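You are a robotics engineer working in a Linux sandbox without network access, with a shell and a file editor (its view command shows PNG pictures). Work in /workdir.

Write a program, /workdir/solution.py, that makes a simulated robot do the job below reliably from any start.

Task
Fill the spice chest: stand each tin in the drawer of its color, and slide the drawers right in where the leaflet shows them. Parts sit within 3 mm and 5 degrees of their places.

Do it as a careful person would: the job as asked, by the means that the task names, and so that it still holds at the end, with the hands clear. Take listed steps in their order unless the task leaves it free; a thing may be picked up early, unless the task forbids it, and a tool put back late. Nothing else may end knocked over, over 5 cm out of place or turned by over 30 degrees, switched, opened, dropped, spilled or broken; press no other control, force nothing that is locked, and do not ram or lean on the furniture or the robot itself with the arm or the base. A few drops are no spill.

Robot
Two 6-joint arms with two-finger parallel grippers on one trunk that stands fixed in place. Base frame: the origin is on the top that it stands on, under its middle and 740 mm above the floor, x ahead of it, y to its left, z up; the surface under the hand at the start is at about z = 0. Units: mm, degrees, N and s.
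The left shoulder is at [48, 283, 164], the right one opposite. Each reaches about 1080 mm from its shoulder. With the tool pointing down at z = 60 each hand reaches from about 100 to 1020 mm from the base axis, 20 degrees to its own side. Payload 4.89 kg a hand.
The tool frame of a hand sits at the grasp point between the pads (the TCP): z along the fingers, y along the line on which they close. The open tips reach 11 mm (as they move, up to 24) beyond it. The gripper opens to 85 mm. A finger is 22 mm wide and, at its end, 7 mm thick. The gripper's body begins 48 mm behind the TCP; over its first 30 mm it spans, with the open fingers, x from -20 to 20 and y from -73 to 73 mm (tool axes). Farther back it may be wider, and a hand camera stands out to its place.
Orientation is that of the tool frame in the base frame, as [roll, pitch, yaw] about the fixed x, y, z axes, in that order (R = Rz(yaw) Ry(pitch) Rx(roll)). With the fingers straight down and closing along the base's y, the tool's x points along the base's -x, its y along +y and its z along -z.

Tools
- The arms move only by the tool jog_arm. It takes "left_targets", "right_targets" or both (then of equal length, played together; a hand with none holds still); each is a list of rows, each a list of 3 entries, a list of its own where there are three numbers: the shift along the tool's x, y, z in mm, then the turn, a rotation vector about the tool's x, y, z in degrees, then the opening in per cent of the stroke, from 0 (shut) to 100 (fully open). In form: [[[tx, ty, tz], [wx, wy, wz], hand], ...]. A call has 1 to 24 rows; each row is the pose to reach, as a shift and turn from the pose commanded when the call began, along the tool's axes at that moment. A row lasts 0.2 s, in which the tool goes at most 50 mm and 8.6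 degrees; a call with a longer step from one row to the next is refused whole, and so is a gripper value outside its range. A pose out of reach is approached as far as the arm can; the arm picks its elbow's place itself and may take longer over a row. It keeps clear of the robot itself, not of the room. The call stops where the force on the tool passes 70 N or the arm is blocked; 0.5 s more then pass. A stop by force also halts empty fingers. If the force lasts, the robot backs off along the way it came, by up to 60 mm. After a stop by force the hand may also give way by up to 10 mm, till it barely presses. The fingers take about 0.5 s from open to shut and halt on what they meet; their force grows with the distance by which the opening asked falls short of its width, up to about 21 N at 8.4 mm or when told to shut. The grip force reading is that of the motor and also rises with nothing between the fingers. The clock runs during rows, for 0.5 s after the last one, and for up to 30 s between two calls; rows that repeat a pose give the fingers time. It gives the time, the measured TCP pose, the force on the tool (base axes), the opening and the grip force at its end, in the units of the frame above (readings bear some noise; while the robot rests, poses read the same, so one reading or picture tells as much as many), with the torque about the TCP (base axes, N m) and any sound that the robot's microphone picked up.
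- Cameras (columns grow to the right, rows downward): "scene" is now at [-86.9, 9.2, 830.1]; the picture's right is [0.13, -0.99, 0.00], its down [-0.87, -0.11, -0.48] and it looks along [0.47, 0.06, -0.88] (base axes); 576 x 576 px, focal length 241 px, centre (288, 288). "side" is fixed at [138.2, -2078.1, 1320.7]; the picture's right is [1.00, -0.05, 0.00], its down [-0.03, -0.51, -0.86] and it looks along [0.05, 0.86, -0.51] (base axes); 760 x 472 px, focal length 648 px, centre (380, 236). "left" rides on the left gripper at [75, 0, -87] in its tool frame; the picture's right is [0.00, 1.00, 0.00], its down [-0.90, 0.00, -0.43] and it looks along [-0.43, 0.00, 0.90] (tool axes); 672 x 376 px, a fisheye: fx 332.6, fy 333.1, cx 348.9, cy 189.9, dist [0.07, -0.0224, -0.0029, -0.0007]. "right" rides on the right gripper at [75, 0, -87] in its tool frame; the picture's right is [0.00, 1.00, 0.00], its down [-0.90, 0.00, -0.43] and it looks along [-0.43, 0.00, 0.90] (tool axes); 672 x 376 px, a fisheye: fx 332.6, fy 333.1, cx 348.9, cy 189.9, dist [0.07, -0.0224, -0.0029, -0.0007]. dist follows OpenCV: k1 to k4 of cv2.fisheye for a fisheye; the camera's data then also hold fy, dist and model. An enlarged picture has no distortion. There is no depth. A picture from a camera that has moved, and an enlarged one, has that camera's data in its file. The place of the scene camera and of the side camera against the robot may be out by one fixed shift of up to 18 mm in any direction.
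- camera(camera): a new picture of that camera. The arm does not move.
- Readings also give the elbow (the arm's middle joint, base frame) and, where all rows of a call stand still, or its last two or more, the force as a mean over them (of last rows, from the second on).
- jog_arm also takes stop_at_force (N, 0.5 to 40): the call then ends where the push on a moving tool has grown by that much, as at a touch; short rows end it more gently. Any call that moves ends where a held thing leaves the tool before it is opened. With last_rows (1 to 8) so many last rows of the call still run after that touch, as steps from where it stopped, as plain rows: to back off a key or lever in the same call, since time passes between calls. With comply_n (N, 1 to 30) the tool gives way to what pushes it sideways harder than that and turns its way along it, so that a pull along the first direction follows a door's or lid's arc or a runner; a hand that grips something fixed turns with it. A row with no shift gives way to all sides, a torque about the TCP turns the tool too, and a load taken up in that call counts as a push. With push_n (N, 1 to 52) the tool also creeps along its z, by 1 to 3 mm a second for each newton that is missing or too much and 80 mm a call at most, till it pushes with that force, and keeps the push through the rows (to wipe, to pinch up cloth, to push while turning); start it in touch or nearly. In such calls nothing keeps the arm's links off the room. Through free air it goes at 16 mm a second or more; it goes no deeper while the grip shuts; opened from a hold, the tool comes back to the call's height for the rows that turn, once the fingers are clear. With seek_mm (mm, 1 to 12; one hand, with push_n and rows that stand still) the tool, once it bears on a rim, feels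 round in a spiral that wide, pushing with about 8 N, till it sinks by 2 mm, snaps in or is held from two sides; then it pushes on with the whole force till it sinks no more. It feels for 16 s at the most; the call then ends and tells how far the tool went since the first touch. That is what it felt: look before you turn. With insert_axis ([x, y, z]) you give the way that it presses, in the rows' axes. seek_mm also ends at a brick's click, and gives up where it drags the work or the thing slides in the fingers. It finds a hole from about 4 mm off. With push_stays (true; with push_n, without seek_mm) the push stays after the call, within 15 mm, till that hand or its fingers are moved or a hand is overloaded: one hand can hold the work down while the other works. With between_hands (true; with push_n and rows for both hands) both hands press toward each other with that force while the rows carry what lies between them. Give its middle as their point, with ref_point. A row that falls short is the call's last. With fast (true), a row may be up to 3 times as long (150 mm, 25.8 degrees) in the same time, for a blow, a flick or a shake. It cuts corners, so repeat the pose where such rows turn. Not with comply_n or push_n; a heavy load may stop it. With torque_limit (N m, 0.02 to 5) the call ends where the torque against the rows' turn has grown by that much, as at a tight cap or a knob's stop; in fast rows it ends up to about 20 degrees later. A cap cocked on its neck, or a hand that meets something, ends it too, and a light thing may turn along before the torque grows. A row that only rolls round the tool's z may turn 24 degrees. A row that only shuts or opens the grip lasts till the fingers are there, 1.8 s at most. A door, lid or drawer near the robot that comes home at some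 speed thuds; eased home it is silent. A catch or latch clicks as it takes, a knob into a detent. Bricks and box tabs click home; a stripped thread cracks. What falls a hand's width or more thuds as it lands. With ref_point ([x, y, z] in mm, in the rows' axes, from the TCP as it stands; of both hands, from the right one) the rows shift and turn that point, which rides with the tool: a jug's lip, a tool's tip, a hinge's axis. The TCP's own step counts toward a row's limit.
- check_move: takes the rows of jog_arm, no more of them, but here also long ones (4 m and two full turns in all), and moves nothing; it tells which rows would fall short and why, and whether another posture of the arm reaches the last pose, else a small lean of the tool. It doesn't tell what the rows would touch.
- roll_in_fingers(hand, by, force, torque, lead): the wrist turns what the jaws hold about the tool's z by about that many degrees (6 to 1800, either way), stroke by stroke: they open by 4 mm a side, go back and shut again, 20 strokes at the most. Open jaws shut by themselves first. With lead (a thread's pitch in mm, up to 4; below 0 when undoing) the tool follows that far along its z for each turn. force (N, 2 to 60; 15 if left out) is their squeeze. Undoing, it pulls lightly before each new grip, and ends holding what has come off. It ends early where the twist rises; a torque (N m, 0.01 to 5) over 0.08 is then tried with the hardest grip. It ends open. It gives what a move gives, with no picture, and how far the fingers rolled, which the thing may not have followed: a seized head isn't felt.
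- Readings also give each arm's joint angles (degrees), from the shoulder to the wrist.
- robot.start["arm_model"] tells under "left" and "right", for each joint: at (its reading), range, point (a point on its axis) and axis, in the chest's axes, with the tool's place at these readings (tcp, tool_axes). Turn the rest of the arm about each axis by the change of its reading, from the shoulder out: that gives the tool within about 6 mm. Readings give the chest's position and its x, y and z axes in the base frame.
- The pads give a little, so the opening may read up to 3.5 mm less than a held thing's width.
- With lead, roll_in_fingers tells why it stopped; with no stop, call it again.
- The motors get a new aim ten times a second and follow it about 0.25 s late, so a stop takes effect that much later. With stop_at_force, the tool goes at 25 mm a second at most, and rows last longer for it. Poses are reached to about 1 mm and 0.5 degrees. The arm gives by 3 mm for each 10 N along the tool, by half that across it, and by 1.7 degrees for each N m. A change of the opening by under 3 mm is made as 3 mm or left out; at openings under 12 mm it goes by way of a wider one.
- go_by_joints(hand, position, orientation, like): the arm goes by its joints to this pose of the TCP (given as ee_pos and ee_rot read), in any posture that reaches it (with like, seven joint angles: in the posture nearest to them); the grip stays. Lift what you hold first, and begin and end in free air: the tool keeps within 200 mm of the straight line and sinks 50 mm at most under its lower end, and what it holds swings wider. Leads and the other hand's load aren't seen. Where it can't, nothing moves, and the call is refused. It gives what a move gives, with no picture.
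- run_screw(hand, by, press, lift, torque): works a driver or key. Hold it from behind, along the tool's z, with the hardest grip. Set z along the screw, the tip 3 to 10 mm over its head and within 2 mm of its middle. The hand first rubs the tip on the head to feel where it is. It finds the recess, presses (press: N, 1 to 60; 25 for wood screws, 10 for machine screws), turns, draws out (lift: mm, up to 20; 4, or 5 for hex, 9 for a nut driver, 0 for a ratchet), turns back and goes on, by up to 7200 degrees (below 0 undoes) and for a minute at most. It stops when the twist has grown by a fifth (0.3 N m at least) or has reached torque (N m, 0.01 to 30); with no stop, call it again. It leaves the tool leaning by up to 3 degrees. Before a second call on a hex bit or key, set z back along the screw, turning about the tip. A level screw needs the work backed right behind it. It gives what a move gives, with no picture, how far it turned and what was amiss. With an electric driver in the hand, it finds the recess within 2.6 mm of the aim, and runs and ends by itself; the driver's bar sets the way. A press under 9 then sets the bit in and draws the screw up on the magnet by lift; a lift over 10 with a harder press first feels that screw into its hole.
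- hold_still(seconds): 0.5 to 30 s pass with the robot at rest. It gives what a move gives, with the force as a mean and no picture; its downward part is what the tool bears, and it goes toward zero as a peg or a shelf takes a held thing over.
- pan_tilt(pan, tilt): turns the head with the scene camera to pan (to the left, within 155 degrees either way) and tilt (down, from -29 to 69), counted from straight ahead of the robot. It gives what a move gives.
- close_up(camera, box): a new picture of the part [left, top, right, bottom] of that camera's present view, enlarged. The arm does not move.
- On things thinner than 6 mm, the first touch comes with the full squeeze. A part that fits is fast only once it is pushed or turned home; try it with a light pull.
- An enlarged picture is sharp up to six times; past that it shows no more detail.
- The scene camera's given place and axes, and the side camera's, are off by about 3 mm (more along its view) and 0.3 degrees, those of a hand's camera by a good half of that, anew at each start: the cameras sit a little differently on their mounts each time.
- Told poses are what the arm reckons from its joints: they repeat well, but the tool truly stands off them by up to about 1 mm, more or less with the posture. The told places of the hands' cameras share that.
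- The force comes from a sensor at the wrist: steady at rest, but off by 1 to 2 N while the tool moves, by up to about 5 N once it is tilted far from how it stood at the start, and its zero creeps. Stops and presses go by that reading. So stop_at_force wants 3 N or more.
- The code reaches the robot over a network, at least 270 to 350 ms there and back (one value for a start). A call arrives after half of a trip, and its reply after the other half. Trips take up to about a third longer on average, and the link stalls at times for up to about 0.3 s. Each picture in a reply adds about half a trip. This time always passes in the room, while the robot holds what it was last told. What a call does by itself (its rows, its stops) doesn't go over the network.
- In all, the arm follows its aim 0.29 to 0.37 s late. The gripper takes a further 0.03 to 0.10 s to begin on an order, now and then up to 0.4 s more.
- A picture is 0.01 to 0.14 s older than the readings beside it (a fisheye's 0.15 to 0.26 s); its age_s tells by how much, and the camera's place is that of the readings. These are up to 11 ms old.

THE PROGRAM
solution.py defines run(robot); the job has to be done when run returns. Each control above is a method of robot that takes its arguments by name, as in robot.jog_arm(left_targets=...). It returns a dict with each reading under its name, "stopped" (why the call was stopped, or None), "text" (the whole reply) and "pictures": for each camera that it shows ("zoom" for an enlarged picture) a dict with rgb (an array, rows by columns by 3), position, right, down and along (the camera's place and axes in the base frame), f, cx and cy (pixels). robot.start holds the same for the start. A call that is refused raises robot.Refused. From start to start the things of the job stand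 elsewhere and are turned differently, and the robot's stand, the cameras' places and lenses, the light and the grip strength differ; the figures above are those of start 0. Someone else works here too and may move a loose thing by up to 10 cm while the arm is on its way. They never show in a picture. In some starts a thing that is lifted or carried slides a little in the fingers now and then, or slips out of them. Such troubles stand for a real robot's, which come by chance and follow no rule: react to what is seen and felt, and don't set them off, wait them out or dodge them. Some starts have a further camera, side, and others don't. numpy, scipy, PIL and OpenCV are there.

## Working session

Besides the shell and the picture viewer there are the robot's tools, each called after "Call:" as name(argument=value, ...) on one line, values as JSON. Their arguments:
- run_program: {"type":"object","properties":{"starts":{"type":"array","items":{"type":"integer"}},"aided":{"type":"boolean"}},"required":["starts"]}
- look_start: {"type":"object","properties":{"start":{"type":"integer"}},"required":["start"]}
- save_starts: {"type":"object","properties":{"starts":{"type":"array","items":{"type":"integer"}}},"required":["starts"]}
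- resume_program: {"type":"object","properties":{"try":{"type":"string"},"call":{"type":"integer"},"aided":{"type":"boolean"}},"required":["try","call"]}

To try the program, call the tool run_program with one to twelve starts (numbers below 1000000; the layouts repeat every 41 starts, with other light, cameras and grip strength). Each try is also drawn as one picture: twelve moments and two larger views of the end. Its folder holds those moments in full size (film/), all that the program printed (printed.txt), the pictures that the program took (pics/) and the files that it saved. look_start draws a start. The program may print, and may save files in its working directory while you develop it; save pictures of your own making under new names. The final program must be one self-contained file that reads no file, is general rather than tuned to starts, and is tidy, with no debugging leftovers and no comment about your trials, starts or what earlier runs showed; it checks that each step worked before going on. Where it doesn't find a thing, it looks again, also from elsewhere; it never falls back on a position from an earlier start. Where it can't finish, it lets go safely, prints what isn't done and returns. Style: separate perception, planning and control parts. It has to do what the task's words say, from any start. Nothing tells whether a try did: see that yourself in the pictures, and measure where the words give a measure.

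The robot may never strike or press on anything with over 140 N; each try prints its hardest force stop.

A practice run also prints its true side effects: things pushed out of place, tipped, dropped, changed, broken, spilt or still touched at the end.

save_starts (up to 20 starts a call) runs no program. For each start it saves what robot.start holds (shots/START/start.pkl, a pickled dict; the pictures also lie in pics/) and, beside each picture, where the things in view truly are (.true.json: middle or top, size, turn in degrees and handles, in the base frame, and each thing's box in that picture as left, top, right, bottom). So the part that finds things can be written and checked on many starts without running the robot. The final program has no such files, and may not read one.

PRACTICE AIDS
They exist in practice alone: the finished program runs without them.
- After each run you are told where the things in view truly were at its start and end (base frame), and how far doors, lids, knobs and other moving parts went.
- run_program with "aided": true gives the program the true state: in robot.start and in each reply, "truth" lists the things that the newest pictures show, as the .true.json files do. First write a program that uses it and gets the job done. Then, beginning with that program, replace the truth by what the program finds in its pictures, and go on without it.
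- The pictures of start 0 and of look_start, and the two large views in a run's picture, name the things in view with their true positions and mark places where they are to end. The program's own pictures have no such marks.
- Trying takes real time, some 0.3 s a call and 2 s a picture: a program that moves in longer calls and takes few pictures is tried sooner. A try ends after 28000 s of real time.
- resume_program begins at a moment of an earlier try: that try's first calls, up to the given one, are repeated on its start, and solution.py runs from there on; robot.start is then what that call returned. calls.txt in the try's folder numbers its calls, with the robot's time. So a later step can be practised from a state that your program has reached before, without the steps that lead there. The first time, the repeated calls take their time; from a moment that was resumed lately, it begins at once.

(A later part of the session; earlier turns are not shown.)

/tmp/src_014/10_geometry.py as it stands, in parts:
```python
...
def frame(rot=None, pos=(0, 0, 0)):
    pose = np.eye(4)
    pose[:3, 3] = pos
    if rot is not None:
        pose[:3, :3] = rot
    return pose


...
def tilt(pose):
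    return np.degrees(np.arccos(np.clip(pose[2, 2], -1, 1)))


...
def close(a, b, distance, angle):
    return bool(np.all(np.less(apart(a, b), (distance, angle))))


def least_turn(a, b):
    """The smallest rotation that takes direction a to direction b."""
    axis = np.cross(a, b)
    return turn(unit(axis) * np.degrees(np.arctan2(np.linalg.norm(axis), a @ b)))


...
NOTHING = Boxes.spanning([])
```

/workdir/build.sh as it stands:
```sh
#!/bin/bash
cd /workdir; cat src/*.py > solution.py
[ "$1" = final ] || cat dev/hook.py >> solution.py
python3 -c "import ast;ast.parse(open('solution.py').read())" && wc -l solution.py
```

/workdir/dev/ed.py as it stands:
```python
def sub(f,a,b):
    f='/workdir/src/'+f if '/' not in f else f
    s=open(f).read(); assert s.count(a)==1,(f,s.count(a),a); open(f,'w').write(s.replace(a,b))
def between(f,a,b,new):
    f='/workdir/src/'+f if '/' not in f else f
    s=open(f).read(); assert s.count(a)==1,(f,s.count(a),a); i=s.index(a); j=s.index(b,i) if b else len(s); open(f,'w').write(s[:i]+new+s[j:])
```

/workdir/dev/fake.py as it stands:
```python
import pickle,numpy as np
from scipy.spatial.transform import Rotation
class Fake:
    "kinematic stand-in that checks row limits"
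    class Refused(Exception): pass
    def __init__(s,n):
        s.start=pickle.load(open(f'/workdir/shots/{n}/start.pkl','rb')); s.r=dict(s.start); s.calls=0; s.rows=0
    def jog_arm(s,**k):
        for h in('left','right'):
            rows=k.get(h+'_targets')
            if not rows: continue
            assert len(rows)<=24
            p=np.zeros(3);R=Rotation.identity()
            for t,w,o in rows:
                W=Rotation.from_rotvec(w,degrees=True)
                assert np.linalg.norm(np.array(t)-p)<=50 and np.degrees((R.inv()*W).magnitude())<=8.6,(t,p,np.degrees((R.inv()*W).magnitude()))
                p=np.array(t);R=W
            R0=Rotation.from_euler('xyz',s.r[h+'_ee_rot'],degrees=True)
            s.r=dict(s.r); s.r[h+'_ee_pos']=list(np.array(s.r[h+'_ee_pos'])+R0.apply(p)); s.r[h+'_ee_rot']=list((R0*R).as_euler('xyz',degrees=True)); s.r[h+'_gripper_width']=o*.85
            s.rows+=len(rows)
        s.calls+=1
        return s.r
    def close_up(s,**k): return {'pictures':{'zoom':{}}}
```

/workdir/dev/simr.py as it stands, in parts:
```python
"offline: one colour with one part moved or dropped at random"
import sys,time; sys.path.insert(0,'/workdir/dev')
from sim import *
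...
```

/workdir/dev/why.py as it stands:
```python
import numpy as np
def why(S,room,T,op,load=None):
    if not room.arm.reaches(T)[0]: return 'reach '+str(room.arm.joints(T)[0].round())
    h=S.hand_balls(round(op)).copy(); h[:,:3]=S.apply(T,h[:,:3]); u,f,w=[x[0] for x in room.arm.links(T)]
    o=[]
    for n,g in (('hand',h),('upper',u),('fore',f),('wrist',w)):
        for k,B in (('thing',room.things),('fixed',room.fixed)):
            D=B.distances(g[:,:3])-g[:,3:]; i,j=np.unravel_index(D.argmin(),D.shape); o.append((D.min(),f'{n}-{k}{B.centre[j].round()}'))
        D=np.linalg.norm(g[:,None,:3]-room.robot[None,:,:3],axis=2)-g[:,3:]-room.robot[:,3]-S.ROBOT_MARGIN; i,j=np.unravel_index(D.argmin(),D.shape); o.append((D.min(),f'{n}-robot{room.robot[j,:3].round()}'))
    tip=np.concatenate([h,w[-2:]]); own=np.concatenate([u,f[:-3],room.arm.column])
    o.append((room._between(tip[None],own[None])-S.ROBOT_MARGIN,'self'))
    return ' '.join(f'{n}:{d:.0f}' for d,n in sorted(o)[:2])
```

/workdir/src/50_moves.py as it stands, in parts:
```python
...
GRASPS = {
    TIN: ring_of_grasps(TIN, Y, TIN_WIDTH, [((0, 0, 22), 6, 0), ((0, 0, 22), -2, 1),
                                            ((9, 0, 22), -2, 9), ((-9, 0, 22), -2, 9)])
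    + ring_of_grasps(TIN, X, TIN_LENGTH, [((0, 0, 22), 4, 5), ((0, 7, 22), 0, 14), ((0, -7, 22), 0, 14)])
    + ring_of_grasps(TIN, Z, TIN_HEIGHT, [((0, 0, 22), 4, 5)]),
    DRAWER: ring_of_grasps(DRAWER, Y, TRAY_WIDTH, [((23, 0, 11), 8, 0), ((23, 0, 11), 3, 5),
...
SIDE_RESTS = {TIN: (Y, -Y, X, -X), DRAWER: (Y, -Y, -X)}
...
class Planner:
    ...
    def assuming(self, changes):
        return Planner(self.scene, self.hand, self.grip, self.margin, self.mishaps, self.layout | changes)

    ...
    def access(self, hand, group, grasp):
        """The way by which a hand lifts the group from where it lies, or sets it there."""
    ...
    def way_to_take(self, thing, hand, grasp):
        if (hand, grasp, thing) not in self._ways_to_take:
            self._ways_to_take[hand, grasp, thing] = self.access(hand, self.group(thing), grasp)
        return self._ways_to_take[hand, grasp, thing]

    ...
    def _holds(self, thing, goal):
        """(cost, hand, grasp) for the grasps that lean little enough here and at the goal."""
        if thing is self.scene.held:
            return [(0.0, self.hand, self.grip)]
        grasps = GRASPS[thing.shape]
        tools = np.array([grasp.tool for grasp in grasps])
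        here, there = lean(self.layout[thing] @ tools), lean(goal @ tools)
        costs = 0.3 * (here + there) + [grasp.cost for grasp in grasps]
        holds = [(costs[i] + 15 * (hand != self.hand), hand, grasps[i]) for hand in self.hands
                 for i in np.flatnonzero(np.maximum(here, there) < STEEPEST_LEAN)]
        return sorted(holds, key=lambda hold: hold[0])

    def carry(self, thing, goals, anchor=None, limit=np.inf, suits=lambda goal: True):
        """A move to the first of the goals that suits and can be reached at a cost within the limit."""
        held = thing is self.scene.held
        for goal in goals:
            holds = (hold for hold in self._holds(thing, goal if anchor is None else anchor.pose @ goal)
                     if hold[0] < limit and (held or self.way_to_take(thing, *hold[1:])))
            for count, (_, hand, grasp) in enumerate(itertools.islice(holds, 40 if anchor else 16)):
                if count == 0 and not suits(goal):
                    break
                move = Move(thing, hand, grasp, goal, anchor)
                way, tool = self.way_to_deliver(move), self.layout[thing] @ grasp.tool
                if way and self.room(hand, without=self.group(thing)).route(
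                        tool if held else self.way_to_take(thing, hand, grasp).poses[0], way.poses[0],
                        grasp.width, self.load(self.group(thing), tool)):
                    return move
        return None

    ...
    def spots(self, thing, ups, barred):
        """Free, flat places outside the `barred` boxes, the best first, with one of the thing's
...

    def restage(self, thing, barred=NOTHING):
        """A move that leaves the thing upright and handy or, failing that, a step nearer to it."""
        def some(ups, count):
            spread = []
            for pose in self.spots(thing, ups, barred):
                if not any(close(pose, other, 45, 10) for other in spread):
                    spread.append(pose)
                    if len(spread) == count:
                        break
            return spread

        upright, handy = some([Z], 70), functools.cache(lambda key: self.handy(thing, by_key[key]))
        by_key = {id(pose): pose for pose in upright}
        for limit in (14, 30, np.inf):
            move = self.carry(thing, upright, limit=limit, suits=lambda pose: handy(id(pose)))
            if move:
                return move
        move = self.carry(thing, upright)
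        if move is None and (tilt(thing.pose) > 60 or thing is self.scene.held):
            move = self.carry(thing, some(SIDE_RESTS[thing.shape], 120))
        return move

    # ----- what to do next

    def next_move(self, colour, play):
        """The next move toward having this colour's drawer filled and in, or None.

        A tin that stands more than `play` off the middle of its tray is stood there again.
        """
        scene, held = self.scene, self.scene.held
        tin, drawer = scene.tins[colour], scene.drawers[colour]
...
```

```bash
cd /workdir; export OMP_NUM_THREADS=1 OPENBLAS_NUM_THREADS=1; (timeout 550 python3 dev/simr.py move $(seq 0 199) > /tmp/a.txt 2>&1 &  timeout 550 python3 dev/simr.py drop $(seq 1000 1119) > /tmp/b.txt 2>&1; wait); cat /tmp/a.txt /tmp/b.txt
```

```text
4 L 5 OK 3 s tin yellow [ 310. -239.   36.] up [0. 0. 1.] yaw 26 stage:gdR stage:cdR stage:ydR seat:ytR ins:ydR Pr []
34 L 33 OK 3 s tin blue [170. 305.  36.] up [0. 0. 1.] yaw 172 stage:gdR stage:bdL stage:btR(w54,c5,l0) seat:btR ins:bdR Pr []
36 L 5 OK 3 s tin blue [427. 254.  36.] up [0. 0. 1.] yaw -0 stage:gdR stage:bdR stage:btR(w54,c5,l0) seat:btR ins:bdR Pr []
104 L 5 OK 2 s drawer yellow [133. 285.  28.] up [0. 0. 1.] yaw 25 stage:gdR stage:cdR stage:ydR(w7,c12,l15) seat:ytR ins:ydR Pr []
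move bad 0 of 200
1000 L 23 OK 5 s drawer red [214.  13.  52.] up [ 0.4  0.  -0.9] yaw 163 stage:cdR stage:rdL(w73,c40,l45) stage:rdR(w7,c16,l45) seat:rtR(w38,c1,l15) ins:rdR Pr []
1001 L 9 OK 7 s tin green [190. 123.  33.] up [ 0. -1.  0.] yaw 46 stage:gdL(w7,c12,l0) stage:gtL(w44,c5,l0) stage:gtR(w54,c5,l45) seat:gtR ins:gdR Pr []
1004 L 2 FAIL 16 s drawer green [231.  24.  43.] up [ 0. -1.  0.] yaw 90 stage:gdR(w7,c16,l0) stage:gdR(w7,c16,l0) stage:gdR(w7,c16,l0) stage:gdR(w7,c16,l0) stage:gdR(w7,c16,l0) stage:gdR(w7,c16,l0) stage:gdR(w7,c16,l0) sta []
1005 L 35 FAIL 15 s drawer green [252. -22.  43.] up [0. 1. 0.] yaw -101 stage:gdR(w7,c16,l0) stage:gdR(w7,c16,l0) stage:gdR(w7,c16,l0) stage:gdR(w7,c16,l0) stage:gdR(w7,c16,l0) stage:gdR(w7,c16,l0) stage:gdR(w7,c16,l0) sta []
1009 L 15 OK 3 s drawer red [205.  -4.  43.] up [ 0. -1.  0.] yaw 49 stage:cdR stage:rdR(w7,c16,l0) stage:rdR(w7,c16,l45) seat:rtR(w38,c1,l15) ins:rdR Pr []
1011 L 11 FAIL 12 s drawer cream [254. 223.  52.] up [ 0.4  0.  -0.9] yaw 71 stage:cdR(w73,c40,l45) stage:cdR(w7,c16,l0) stage:cdR(w7,c16,l0) stage:cdR(w7,c16,l0) stage:cdR(w7,c16,l0) stage:cdR(w7,c16,l0) stage:cdR(w7,c16,l0) s []
1012 L 1 FAIL 11 s drawer green [271.  -0.  43.] up [0. 1. 0.] yaw 127 stage:gdR(w7,c16,l0) stage:gdR(w7,c16,l0) stage:gdR(w7,c16,l0) stage:gdR(w7,c16,l0) stage:gdR(w7,c16,l0) stage:gdR(w7,c16,l0) stage:gdR(w7,c16,l0) sta []
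1017 L 39 OK 2 s tin cream [284. 155.  36.] up [ 0.  0. -1.] yaw -155 stage:cdR stage:ctR(w54,c5,l45) stage:ctR(w54,c5,l45) seat:ctR ins:cdR Pr []
1027 L 35 OK 3 s drawer green [257.  -3.  52.] up [ 0.4  0.  -0.9] yaw 70 stage:gdR(w73,c40,l45) stage:gdL(w7,c16,l45) stage:gtR(w54,c14,l45) seat:gtR ins:gdR Pr []
1028 L 39 OK 3 s drawer yellow [234. 282.  43.] up [0. 1. 0.] yaw -165 stage:gdR stage:ydR(w7,c16,l0) stage:ydL(w7,c16,l45) seat:ytL ins:ydL Pl []
1031 L 24 OK 3 s drawer red [245. -86.  43.] up [0. 1. 0.] yaw -66 stage:cdR stage:rdR(w7,c16,l0) stage:rdR(w7,c16,l45) seat:rtR ins:rdR Pr []
1042 L 39 FAIL 13 s drawer cream [198. 171.  52.] up [ 0.4  0.  -0.9] yaw 19 stage:cdL(w73,c40,l45) stage:cdL(w7,c16,l0) stage:cdL(w7,c16,l0) stage:cdL(w7,c16,l0) stage:cdL(w7,c16,l0) stage:cdL(w7,c16,l0) stage:cdL(w7,c16,l0) s []
1044 L 22 OK 4 s tin yellow [ 336. -157.   33.] up [0. 1. 0.] yaw -109 stage:gdR stage:ydR(w50,c5,l15) stage:ytR(w44,c5,l0) stage:ytR(w54,c5,l45) seat:ytR ins:ydR Pr []
1048 L 1 OK 4 s tin yellow [343. -59.  36.] up [ 0.  0. -1.] yaw -41 stage:cdR stage:ydR(w57,c14,l15) stage:ytR(w38,c0,l45) stage:ytL(w38,c0,l45) seat:ytL ins:ydL Pl []
1049 L 38 OK 3 s tin blue [265.  36.  33.] up [0. 1. 0.] yaw -67 stage:gdR stage:bdR(w7,c12,l0) stage:btR(w54,c5,l45) seat:btR ins:bdR Pr []
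1050 L 20 OK 3 s drawer blue [268. -37.  52.] up [ 0.4  0.  -0.9] yaw 162 stage:gdR stage:bdL(w73,c40,l45) stage:bdR(w7,c16,l45) seat:btR ins:bdR Pr []
1051 L 19 OK 6 s tin green [212. 250.  41.] up [1. 0. 0.] yaw -159 stage:gdR stage:gtL(w38,c9,l45) stage:gtL(w38,c9,l45) stage:gtL stage:gtL(w38,c0,l45) seat:gtL ins:gdL Pl ['Green tin: there is no free way for the arm.']
1059 L 24 FAIL 16 s drawer yellow [205. 245.  43.] up [0. 1. 0.] yaw -102 stage:ydR(w7,c16,l0) stage:ydR(w7,c16,l0) stage:ydR(w7,c16,l0) stage:ydR(w7,c16,l0) stage:ydR(w7,c16,l0) stage:ydR(w7,c16,l0) stage:ydR(w7,c16,l0) sta []
1062 L 27 FAIL 13 s tin green [119. 111.  27.] up [1. 0. 0.] yaw 11 stage:gdL stage:gtL stage:gtL stage:gtL stage:gtL stage:gtL stage:gtL stage:gtL stage:gtL stage:gtL []
1064 L 28 OK 3 s tin blue [ 200. -135.   36.] up [ 0.  0. -1.] yaw 18 stage:bdR(w50,c8,l0) stage:btL(w38,c0,l45) stage:btL(w38,c0,l45) seat:btL ins:bdL Pl []
1066 L 39 FAIL 11 s drawer yellow [271. 189.  43.] up [ 0. -1.  0.] yaw 107 stage:gdR stage:ydR(w7,c16,l0) stage:ydR(w7,c16,l0) stage:ydR(w7,c16,l0) stage:ydR(w7,c16,l0) stage:ydR(w7,c16,l0) stage:ydR(w7,c16,l0) stage:ydR(w7,c []
1067 L 25 FAIL 11 s tin red [362. 399.  41.] up [1. 0. 0.] yaw 103 stage:cdR stage:rdR stage:rtR stage:rtR stage:rtR stage:rtR stage:rtR stage:rtR stage:rtR stage:rtR []
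1082 L 13 FAIL 6 s drawer yellow [196. 222.  52.] up [ 0.4  0.  -0.9] yaw -21 stage:cdR ['No way was found to go on with the yellow drawer.']
1086 L 37 OK 3 s tin blue [ 224. -207.   33.] up [ 0. -1.  0.] yaw 36 stage:gdR stage:bdR(w50,c5,l15) stage:btR(w54,c5,l45) seat:btR ins:bdR Pr []
1088 L 25 OK 3 s tin blue [ 258. -183.   33.] up [0. 1. 0.] yaw -126 stage:gdR stage:bdR(w50,c5,l30) stage:btR(w54,c5,l45) seat:btR ins:bdR Pr []
1092 L 24 FAIL 15 s drawer yellow [214. 206.  52.] up [ 0.4  0.  -0.9] yaw -104 stage:ydR(w73,c40,l45) stage:ydR(w7,c16,l0) stage:ydR(w7,c16,l0) stage:ydR(w7,c16,l0) stage:ydR(w7,c16,l0) stage:ydR(w7,c16,l0) stage:ydR(w7,c16,l0) s []
1097 L 29 FAIL 12 s drawer yellow [249. 166.  43.] up [ 0. -1.  0.] yaw 72 stage:ydR(w7,c16,l0) stage:ydR(w7,c16,l0) stage:ydR(w7,c16,l0) stage:ydR(w7,c16,l0) stage:ydR(w7,c16,l0) stage:ydR(w7,c16,l0) stage:ydR(w7,c16,l0) sta []
1098 L 35 OK 3 s drawer red [ 272. -124.   52.] up [ 0.4  0.  -0.9] yaw -118 stage:ydR stage:rdR(w73,c40,l45) stage:rdL(w7,c16,l45) seat:rtL ins:rdL Pl []
1104 L 33 FAIL 17 s tin cream [163.  65.  36.] up [ 0.  0. -1.] yaw -18 stage:cdR stage:ctR(w54,c14,l45) stage:ctR(w54,c5,l0) stage:ctR(w54,c5,l0) stage:ctR(w54,c5,l0) stage:ctR(w54,c5,l0) stage:ctR(w54,c5,l0) stage:ctR(w5 []
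1109 L 31 FAIL 18 s drawer red [ 145. -142.   39.] up [0. 1. 0.] yaw -7 stage:rdR(w7,c16,l0) stage:rdR(w7,c16,l0) stage:rdR(w7,c16,l0) stage:rdR(w7,c16,l0) stage:rdR(w7,c16,l0) stage:rdR(w7,c16,l0) stage:rdR(w7,c16,l0) sta []
1110 L 37 OK 2 s tin yellow [337. -39.  41.] up [-1.  0.  0.] yaw -148 stage:cdR stage:ydR(w7,c12,l0) stage:ytR(w38,c9,l45) seat:ytR ins:ydR Pr []
1111 L 28 OK 3 s tin yellow [241. -15.  33.] up [ 0. -1.  0.] yaw 163 stage:cdR stage:ydR stage:ytL(w54,c14,l45) seat:ytL(w38,c1,l15) ins:ydR Pr []
1113 L 37 FAIL 14 s drawer cream [247. 101.  43.] up [ 0. -1.  0.] yaw 115 stage:cdR(w7,c16,l0) stage:cdR(w7,c16,l0) stage:cdR(w7,c16,l0) stage:cdR(w7,c16,l0) stage:cdR(w7,c16,l0) stage:cdR(w7,c16,l0) stage:cdR(w7,c16,l0) sta []
1118 L 35 OK 3 s tin blue [ 207. -221.   36.] up [ 0.  0. -1.] yaw -123 stage:gdR stage:bdR(w7,c12,l15) stage:btL(w38,c0,l45) stage:btL(w38,c0,l45) seat:btL ins:bdL Pl []
drop bad 15 of 120
```

```bash
cd /workdir; cat > /tmp/e.py <<'E'
import sys; sys.path.insert(0,'/workdir/dev')
from ed import *
f='src/50_moves.py'
sub(f,'''        if thing is self.scene.held:
            return [(0.0, self.hand, self.grip)]
        grasps = GRASPS[thing.shape]
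''','''        grasps = GRASPS[thing.shape]
''')
sub(f,'''            holds = (hold for hold in self._holds(thing, goal if anchor is None else anchor.pose @ goal)
                     if hold[0] < limit and (held or self.way_to_take(thing, *hold[1:])))
''','''            target = goal if anchor is None else anchor.pose @ goal
            holds = [(0.0, self.hand, self.grip)] if held else (
                hold for hold in self._holds(thing, target)
                if hold[0] < limit and self.way_to_take(thing, *hold[1:]))
''')
between(f,'''    def restage(self''','''    # ----- what to do next''','''    def _spread_spots(self, thing, ups, barred, count):
        spread = []
        for pose in self.spots(thing, ups, barred):
            if not any(close(pose, other, 45, 10) for other in spread):
                spread.append(pose)
                if len(spread) == count:
                    break
        return spread

    def restage(self, thing, barred=NOTHING):
        """A move that leaves the thing upright and handy or, failing that, a step nearer to it."""
        upright = self._spread_spots(thing, [Z], barred, 70)
        by_key = {id(pose): pose for pose in upright}
        handy = functools.cache(lambda key: self.handy(thing, by_key[key]))
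        for limit in (14, 30, np.inf):
            move = self.carry(thing, upright, limit=limit, suits=lambda pose: handy(id(pose)))
            if move:
                return move
        move = self.carry(thing, upright)
        if move is None and (tilt(thing.pose) > 60 or thing is self.scene.held):
            return self._turn_over(thing, barred)
        return move

    def _turn_over(self, thing, barred):
        """Lays a fallen thing so that it can be stood up next, or else so that it can be laid on a side."""
        def turnable(pose, ups):
            there = self.assuming({thing: pose})
            return any(there.access(hand, [thing], grasp) for up in ups
                       for _, hand, grasp in there._holds(thing, frame(least_turn(up, Z))))

        sides, as_it_lies = SIDE_RESTS[thing.shape], [thing.pose[2, :3]]
        lying = self._spread_spots(thing, sides, barred, 160)
        move = self.carry(thing, lying, suits=lambda pose: turnable(pose, [Z]))
        if move or thing is self.scene.held:
            return move or self.carry(thing, lying)
        return self.carry(thing, self._spread_spots(thing, as_it_lies, barred, 160),
                          suits=lambda pose: turnable(pose, sides))

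''')
E
python3 /tmp/e.py; ./build.sh; grep -n "def between" -A8 dev/ed.py; export OMP_NUM_THREADS=1 OPENBLAS_NUM_THREADS=1; (timeout 550 python3 dev/simr.py drop 1004 1005 1011 1012 1042 1059 1062 1051 > /tmp/a.txt 2>&1 &  timeout 550 python3 dev/simr.py drop 1066 1067 1082 1092 1097 1104 1109 1113 > /tmp/b.txt 2>&1; wait); cat /tmp/a.txt /tmp/b.txt
```

```text
2253 solution.py
4:def between(f,a,b,new):
5-    f='/workdir/src/'+f if '/' not in f else f
6-    s=open(f).read(); assert s.count(a)==1,(f,s.count(a),a); i=s.index(a); j=s.index(b,i) if b else len(s); open(f,'w').write(s[:i]+new+s[j:])
1005 L 35 OK 3 s drawer green [252. -22.  43.] up [0. 1. 0.] yaw -101 stage:gdR(w7,c16,l0) stage:gdL(w7,c16,l45) stage:gtR(w54,c14,l45) seat:gtR ins:gdR Pr []
1011 L 11 OK 3 s drawer cream [254. 223.  52.] up [ 0.4  0.  -0.9] yaw 71 stage:cdR(w73,c40,l45) stage:cdR(w7,c16,l45) stage:ctR(w54,c5,l0) seat:ctR ins:cdR Pr []
1062 L 27 OK 6 s tin green [119. 111.  27.] up [1. 0. 0.] yaw 11 stage:gdL stage:gtL stage:gtR(w38,c1,l45) seat:gtR ins:gdR Pr []
1051 L 19 OK 6 s tin green [212. 250.  41.] up [1. 0. 0.] yaw -159 stage:gdR stage:gtL(w38,c9,l45) stage:gtL(w38,c9,l45) stage:gtL stage:gtL(w38,c0,l45) seat:gtL ins:gdL Pl ['Green tin: there is no free way for the arm.']
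drop bad 0 of 8
1066 L 39 OK 3 s drawer yellow [271. 189.  43.] up [ 0. -1.  0.] yaw 107 stage:gdR stage:ydR(w7,c16,l0) stage:ydR(w7,c16,l45) seat:ytR ins:ydR Pr []
1067 L 25 OK 3 s tin red [362. 399.  41.] up [1. 0. 0.] yaw 103 stage:cdR stage:rdR stage:rtR stage:rtR(w38,c0,l45) seat:rtR ins:rdR Pr []
1082 L 13 OK 6 s drawer yellow [196. 222.  52.] up [ 0.4  0.  -0.9] yaw -21 stage:ydR(w50,c0,l6) stage:ydL(w73,c40,l45) stage:ydL(w7,c16,l45) stage:ydL(w7,c16,l45) stage:ydL(w7,c16,l45) seat:ytL ins:ydL Pl ['Yellow drawer: there is no free way for the arm.']
1092 L 24 OK 4 s drawer yellow [214. 206.  52.] up [ 0.4  0.  -0.9] yaw -104 stage:ydR(w73,c40,l45) stage:ydR(w7,c16,l45) stage:ydR(w7,c16,l45) stage:ydR(w7,c16,l45) seat:ytR ins:ydR Pr ['Yellow drawer: there is no free way for the arm.']
1104 L 33 OK 4 s tin cream [163.  65.  36.] up [ 0.  0. -1.] yaw -18 stage:cdR stage:ctR(w54,c14,l45) stage:ctR(w54,c5,l45) seat:ctR ins:cdR Pr []
drop bad 0 of 8
```

```bash
cd /workdir; export OMP_NUM_THREADS=1 OPENBLAS_NUM_THREADS=1; ( (timeout 570 python3 dev/simr.py drop $(seq 1120 1279) | grep -E "FAIL|bad|\['" > /tmp/a.txt 2>&1) &  (timeout 400 python3 dev/sim.py $(seq 0 40) | grep -vE "^[0-9]+ OK" > /tmp/b.txt 2>&1;  timeout 170 python3 dev/simr.py full $(seq 2000 2040) | grep -E "FAIL|bad" >> /tmp/b.txt) ; wait); cat /tmp/a.txt /tmp/b.txt | cut -c1-260
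```

```text
1157 L 5 OK 4 s tin green [253. 305.  36.] up [ 0.  0. -1.] yaw 40 stage:gtL(w38,c0,l45) stage:gtL(w38,c0,l45) stage:gtL(w38,c0,l45) stage:gtL(w38,c0,l45) seat:gtL ins:gdL Pl ['Green tin: there is no free way for the arm.']
1177 L 17 OK 4 s tin yellow [220. 142.  36.] up [ 0.  0. -1.] yaw -164 stage:ydR stage:ytL(w38,c0,l45) stage:ytL(w38,c0,l45) seat:ytL(w38,c1,l15) seat:ytL(w38,c1,l15) seat:ytL(w38,c1,l15) ins:ydR Pr ['Yellow tin: there is no free way for the arm.']
1178 L 38 OK 6 s tin red [289. 499.  36.] up [ 0.  0. -1.] yaw 86 stage:rdR(w7,c12,l0) stage:rtL(w38,c0,l45) stage:rtL(w38,c0,l45) stage:rtL(w38,c0,l45) stage:rtL(w38,c0,l45) stage:rtL(w38,c0,l45) stage:rtL(w38,c0,l4 ['Red tin: there is no free way for the arm
1230 L 27 OK 8 s drawer yellow [128. 188.  38.] up [ 0.4  0.  -0.9] yaw -142 stage:cdL stage:ydL(w73,c40,l45) stage:ydL(w7,c16,l45) stage:ydL(w7,c16,l45) stage:ydR(w7,c16,l45) seat:ytR ins:ydR Pr ['Yellow drawer: there is no free way for the arm.']
1278 L 5 OK 8 s tin red [355. 430.  36.] up [ 0.  0. -1.] yaw 113 stage:cdR stage:rtL(w38,c0,l45) stage:rtL(w38,c0,l45) stage:rtL(w38,c0,l45) stage:rtR(w38,c9,l45) seat:rtR ins:rdR Pr ['Red tin: there is no free way for the arm.']
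drop bad 0 of 160
2000 L 8 FAIL 17 s drawer green [206.  11.  43.] up [ 0. -1.  0.] yaw 89 stage:gdR(w73,c40,l0) stage:gdR(w73,c40,l0) stage:gdR(w73,c40,l0) stage:gdR(w73,c40,l0) stage:gdR(w73,c40,l0) stage:gdR(w73,c40,l0) stage:gdR(w73,c40, []
2001 L 0 FAIL 17 s drawer cream [267.  79.  43.] up [ 0. -1.  0.] yaw 92 stage:cdR(w73,c40,l0) stage:cdR(w73,c40,l0) stage:cdR(w73,c40,l0) stage:cdR(w73,c40,l0) stage:cdR(w73,c40,l0) stage:cdR(w73,c40,l0) stage:cdR(w73,c40, []
2002 L 17 FAIL 19 s drawer blue [ 282. -143.   43.] up [ 0. -1.  0.] yaw 17 stage:bdR(w73,c40,l0) stage:bdR(w73,c40,l0) stage:bdR(w73,c40,l0) stage:bdR(w73,c40,l0) stage:bdR(w73,c40,l0) stage:bdR(w73,c40,l0) stage:bdR(w73,c40, []
2005 L 9 FAIL 19 s drawer yellow [200. 182.  43.] up [ 0. -1.  0.] yaw -178 stage:ydL(w73,c40,l0) stage:ydL(w73,c40,l0) stage:ydL(w73,c40,l0) stage:ydL(w73,c40,l0) stage:ydL(w73,c40,l0) stage:ydL(w73,c40,l0) stage:ydL(w73,c40, []
2006 L 36 FAIL 22 s drawer red [245. -39.  43.] up [0. 1. 0.] yaw -168 stage:rdR(w73,c40,l0) stage:rdR(w73,c40,l0) stage:rdR(w73,c40,l0) stage:rdR(w73,c40,l0) stage:rdR(w73,c40,l0) stage:rdR(w73,c40,l0) stage:rdR(w73,c40, []
2009 L 13 FAIL 23 s drawer blue [ 196. -218.   43.] up [0. 1. 0.] yaw 173 stage:bdR(w73,c40,l0) stage:bdR(w73,c40,l0) stage:bdR(w73,c40,l0) stage:bdR(w73,c40,l0) stage:bdR(w73,c40,l0) stage:bdR(w73,c40,l0) stage:bdR(w73,c40, []
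2010 L 0 FAIL 21 s drawer red [281. -54.  43.] up [0. 1. 0.] yaw -90 stage:rdR(w73,c40,l0) stage:rdR(w73,c40,l0) stage:rdR(w73,c40,l0) stage:rdR(w73,c40,l0) stage:rdR(w73,c40,l0) stage:rdR(w73,c40,l0) stage:rdR(w73,c40, []
2011 L 13 FAIL 14 s drawer red [193. -72.  43.] up [0. 1. 0.] yaw -65 stage:rdR(w73,c40,l0) stage:rdR(w73,c40,l0) stage:rdR(w73,c40,l0) stage:rdR(w73,c40,l0) stage:rdR(w73,c40,l0) stage:rdR(w73,c40,l0) stage:rdR(w73,c40, []
```

```bash
cd /workdir; for d in runs/01[1-4]_*; do grep -B4 "slipped" $d/log.txt | grep -E "jog|slipped" | tail -n 40 | awk -v d=$(basename $d) '/jog/{l2=l1; l1=$0} /slipped/{print d, substr(l2,1,60), "|", substr(l1,1,50), "|", $3,$4}'; done | tr -s ' ' | cut -c1-200
```

```text
013_start18 [86|192] jog l 14 [166.9, 173.9, 107.6] err [-85.9, 33.6, | [87|194] jog l 2 [166.9, 173.9, 107.7] err [0.0 | Yellow drawer:
013_start18 [125|264] jog l 6 [290.5, -335.5, 136.7] err [-0.8, 0.2, | [126|266] jog l 2 [290.5, -335.5, 136.6] err [0 | Yellow tin:
013_start18 [139|291] jog l 7 [272.7, -182.1, 125.2] err [1.2, -2.5, | [140|293] jog l 2 [272.7, -182.0, 125.1] err [0 | Yellow tin:
013_start18 [153|325] jog r 6 [283.3, -200.7, 119.7] err [0.3, 0.3, - | [154|327] jog r 2 [283.3, -200.7, 119.6] err [0 | Yellow tin:
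013_start35 [84|197] jog r 15 [252.6, -168.5, 114.2] err [0.2, 0.8, - | [85|199] jog r 2 [252.7, -168.6, 114.2] err [0. | Green drawer:
013_start35 [145|329] jog l 4 [252.1, -290.7, 114.2] err [-2.0, -0.8, | [146|331] jog l 2 [252.2, -290.7, 114.1] err [0 | Blue drawer:
013_start35 [248|557] jog r 2 [257.6, 38.9, 82.9] err [0.0, 0.0, 0.1] | [249|560] jog r 12 [256.6, 37.8, 105.1] err [-0 | Green tin:
013_start4 [36|85] jog r 6 [337.1, 407.3, 120.6] err [0.3, 0.1, -16. | [37|87] jog r 2 [337.0, 407.4, 120.7] err [-0.1 | Red tin:
013_start4 [98|215] jog r 21 [341.3, -110.2, 141.9] err [63.1, -420. | [99|217] jog r 2 [341.3, -110.1, 141.7] err [0. | Yellow tin:
014_start11 [84|190] jog r 6 [370.9, -143.1, 124.8] err [0.4, -0.3, - | [85|192] jog r 2 [371.0, -143.1, 124.7] err [0. | Yellow tin:
014_start11 [197|429] jog r 24 [219.2, 52.9, 113.9] err [0.2, 0.8, 0. | [198|431] jog r 2 [219.0, 53.0, 113.9] err [-0. | Green drawer:
014_start13 [155|343] jog r 6 [383.7, 255.3, 133.5] err [-0.3, -0.4, | [156|345] jog r 2 [383.5, 255.4, 133.4] err [-0 | Blue tin:
014_start13 [220|483] jog r 15 [223.0, 163.1, 147.8] err [1.4, 151.8, | [221|485] jog r 2 [223.0, 163.3, 147.8] err [0. | Green tin:
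014_start15 [170|378] jog l 17 [251.6, -140.2, 113.7] err [-0.3, -0.4 | [171|380] jog l 2 [251.7, -140.2, 113.6] err [0 | Blue drawer:
014_start15 [324|708] jog r 15 [123.8, 197.2, 140.9] err [18.9, -22.3 | [325|709] jog r 2 [123.7, 197.3, 140.9] err [-0 | Cream tin:
014_start9 [143|327] jog r 6 [252.5, -0.7, 111.5] err [-0.2, -0.5, - | [144|329] jog r 2 [252.5, -0.7, 111.5] err [0.0 | Yellow drawer:
```

```bash
cd /workdir; ./build.sh
```

```text
2253 solution.py
```

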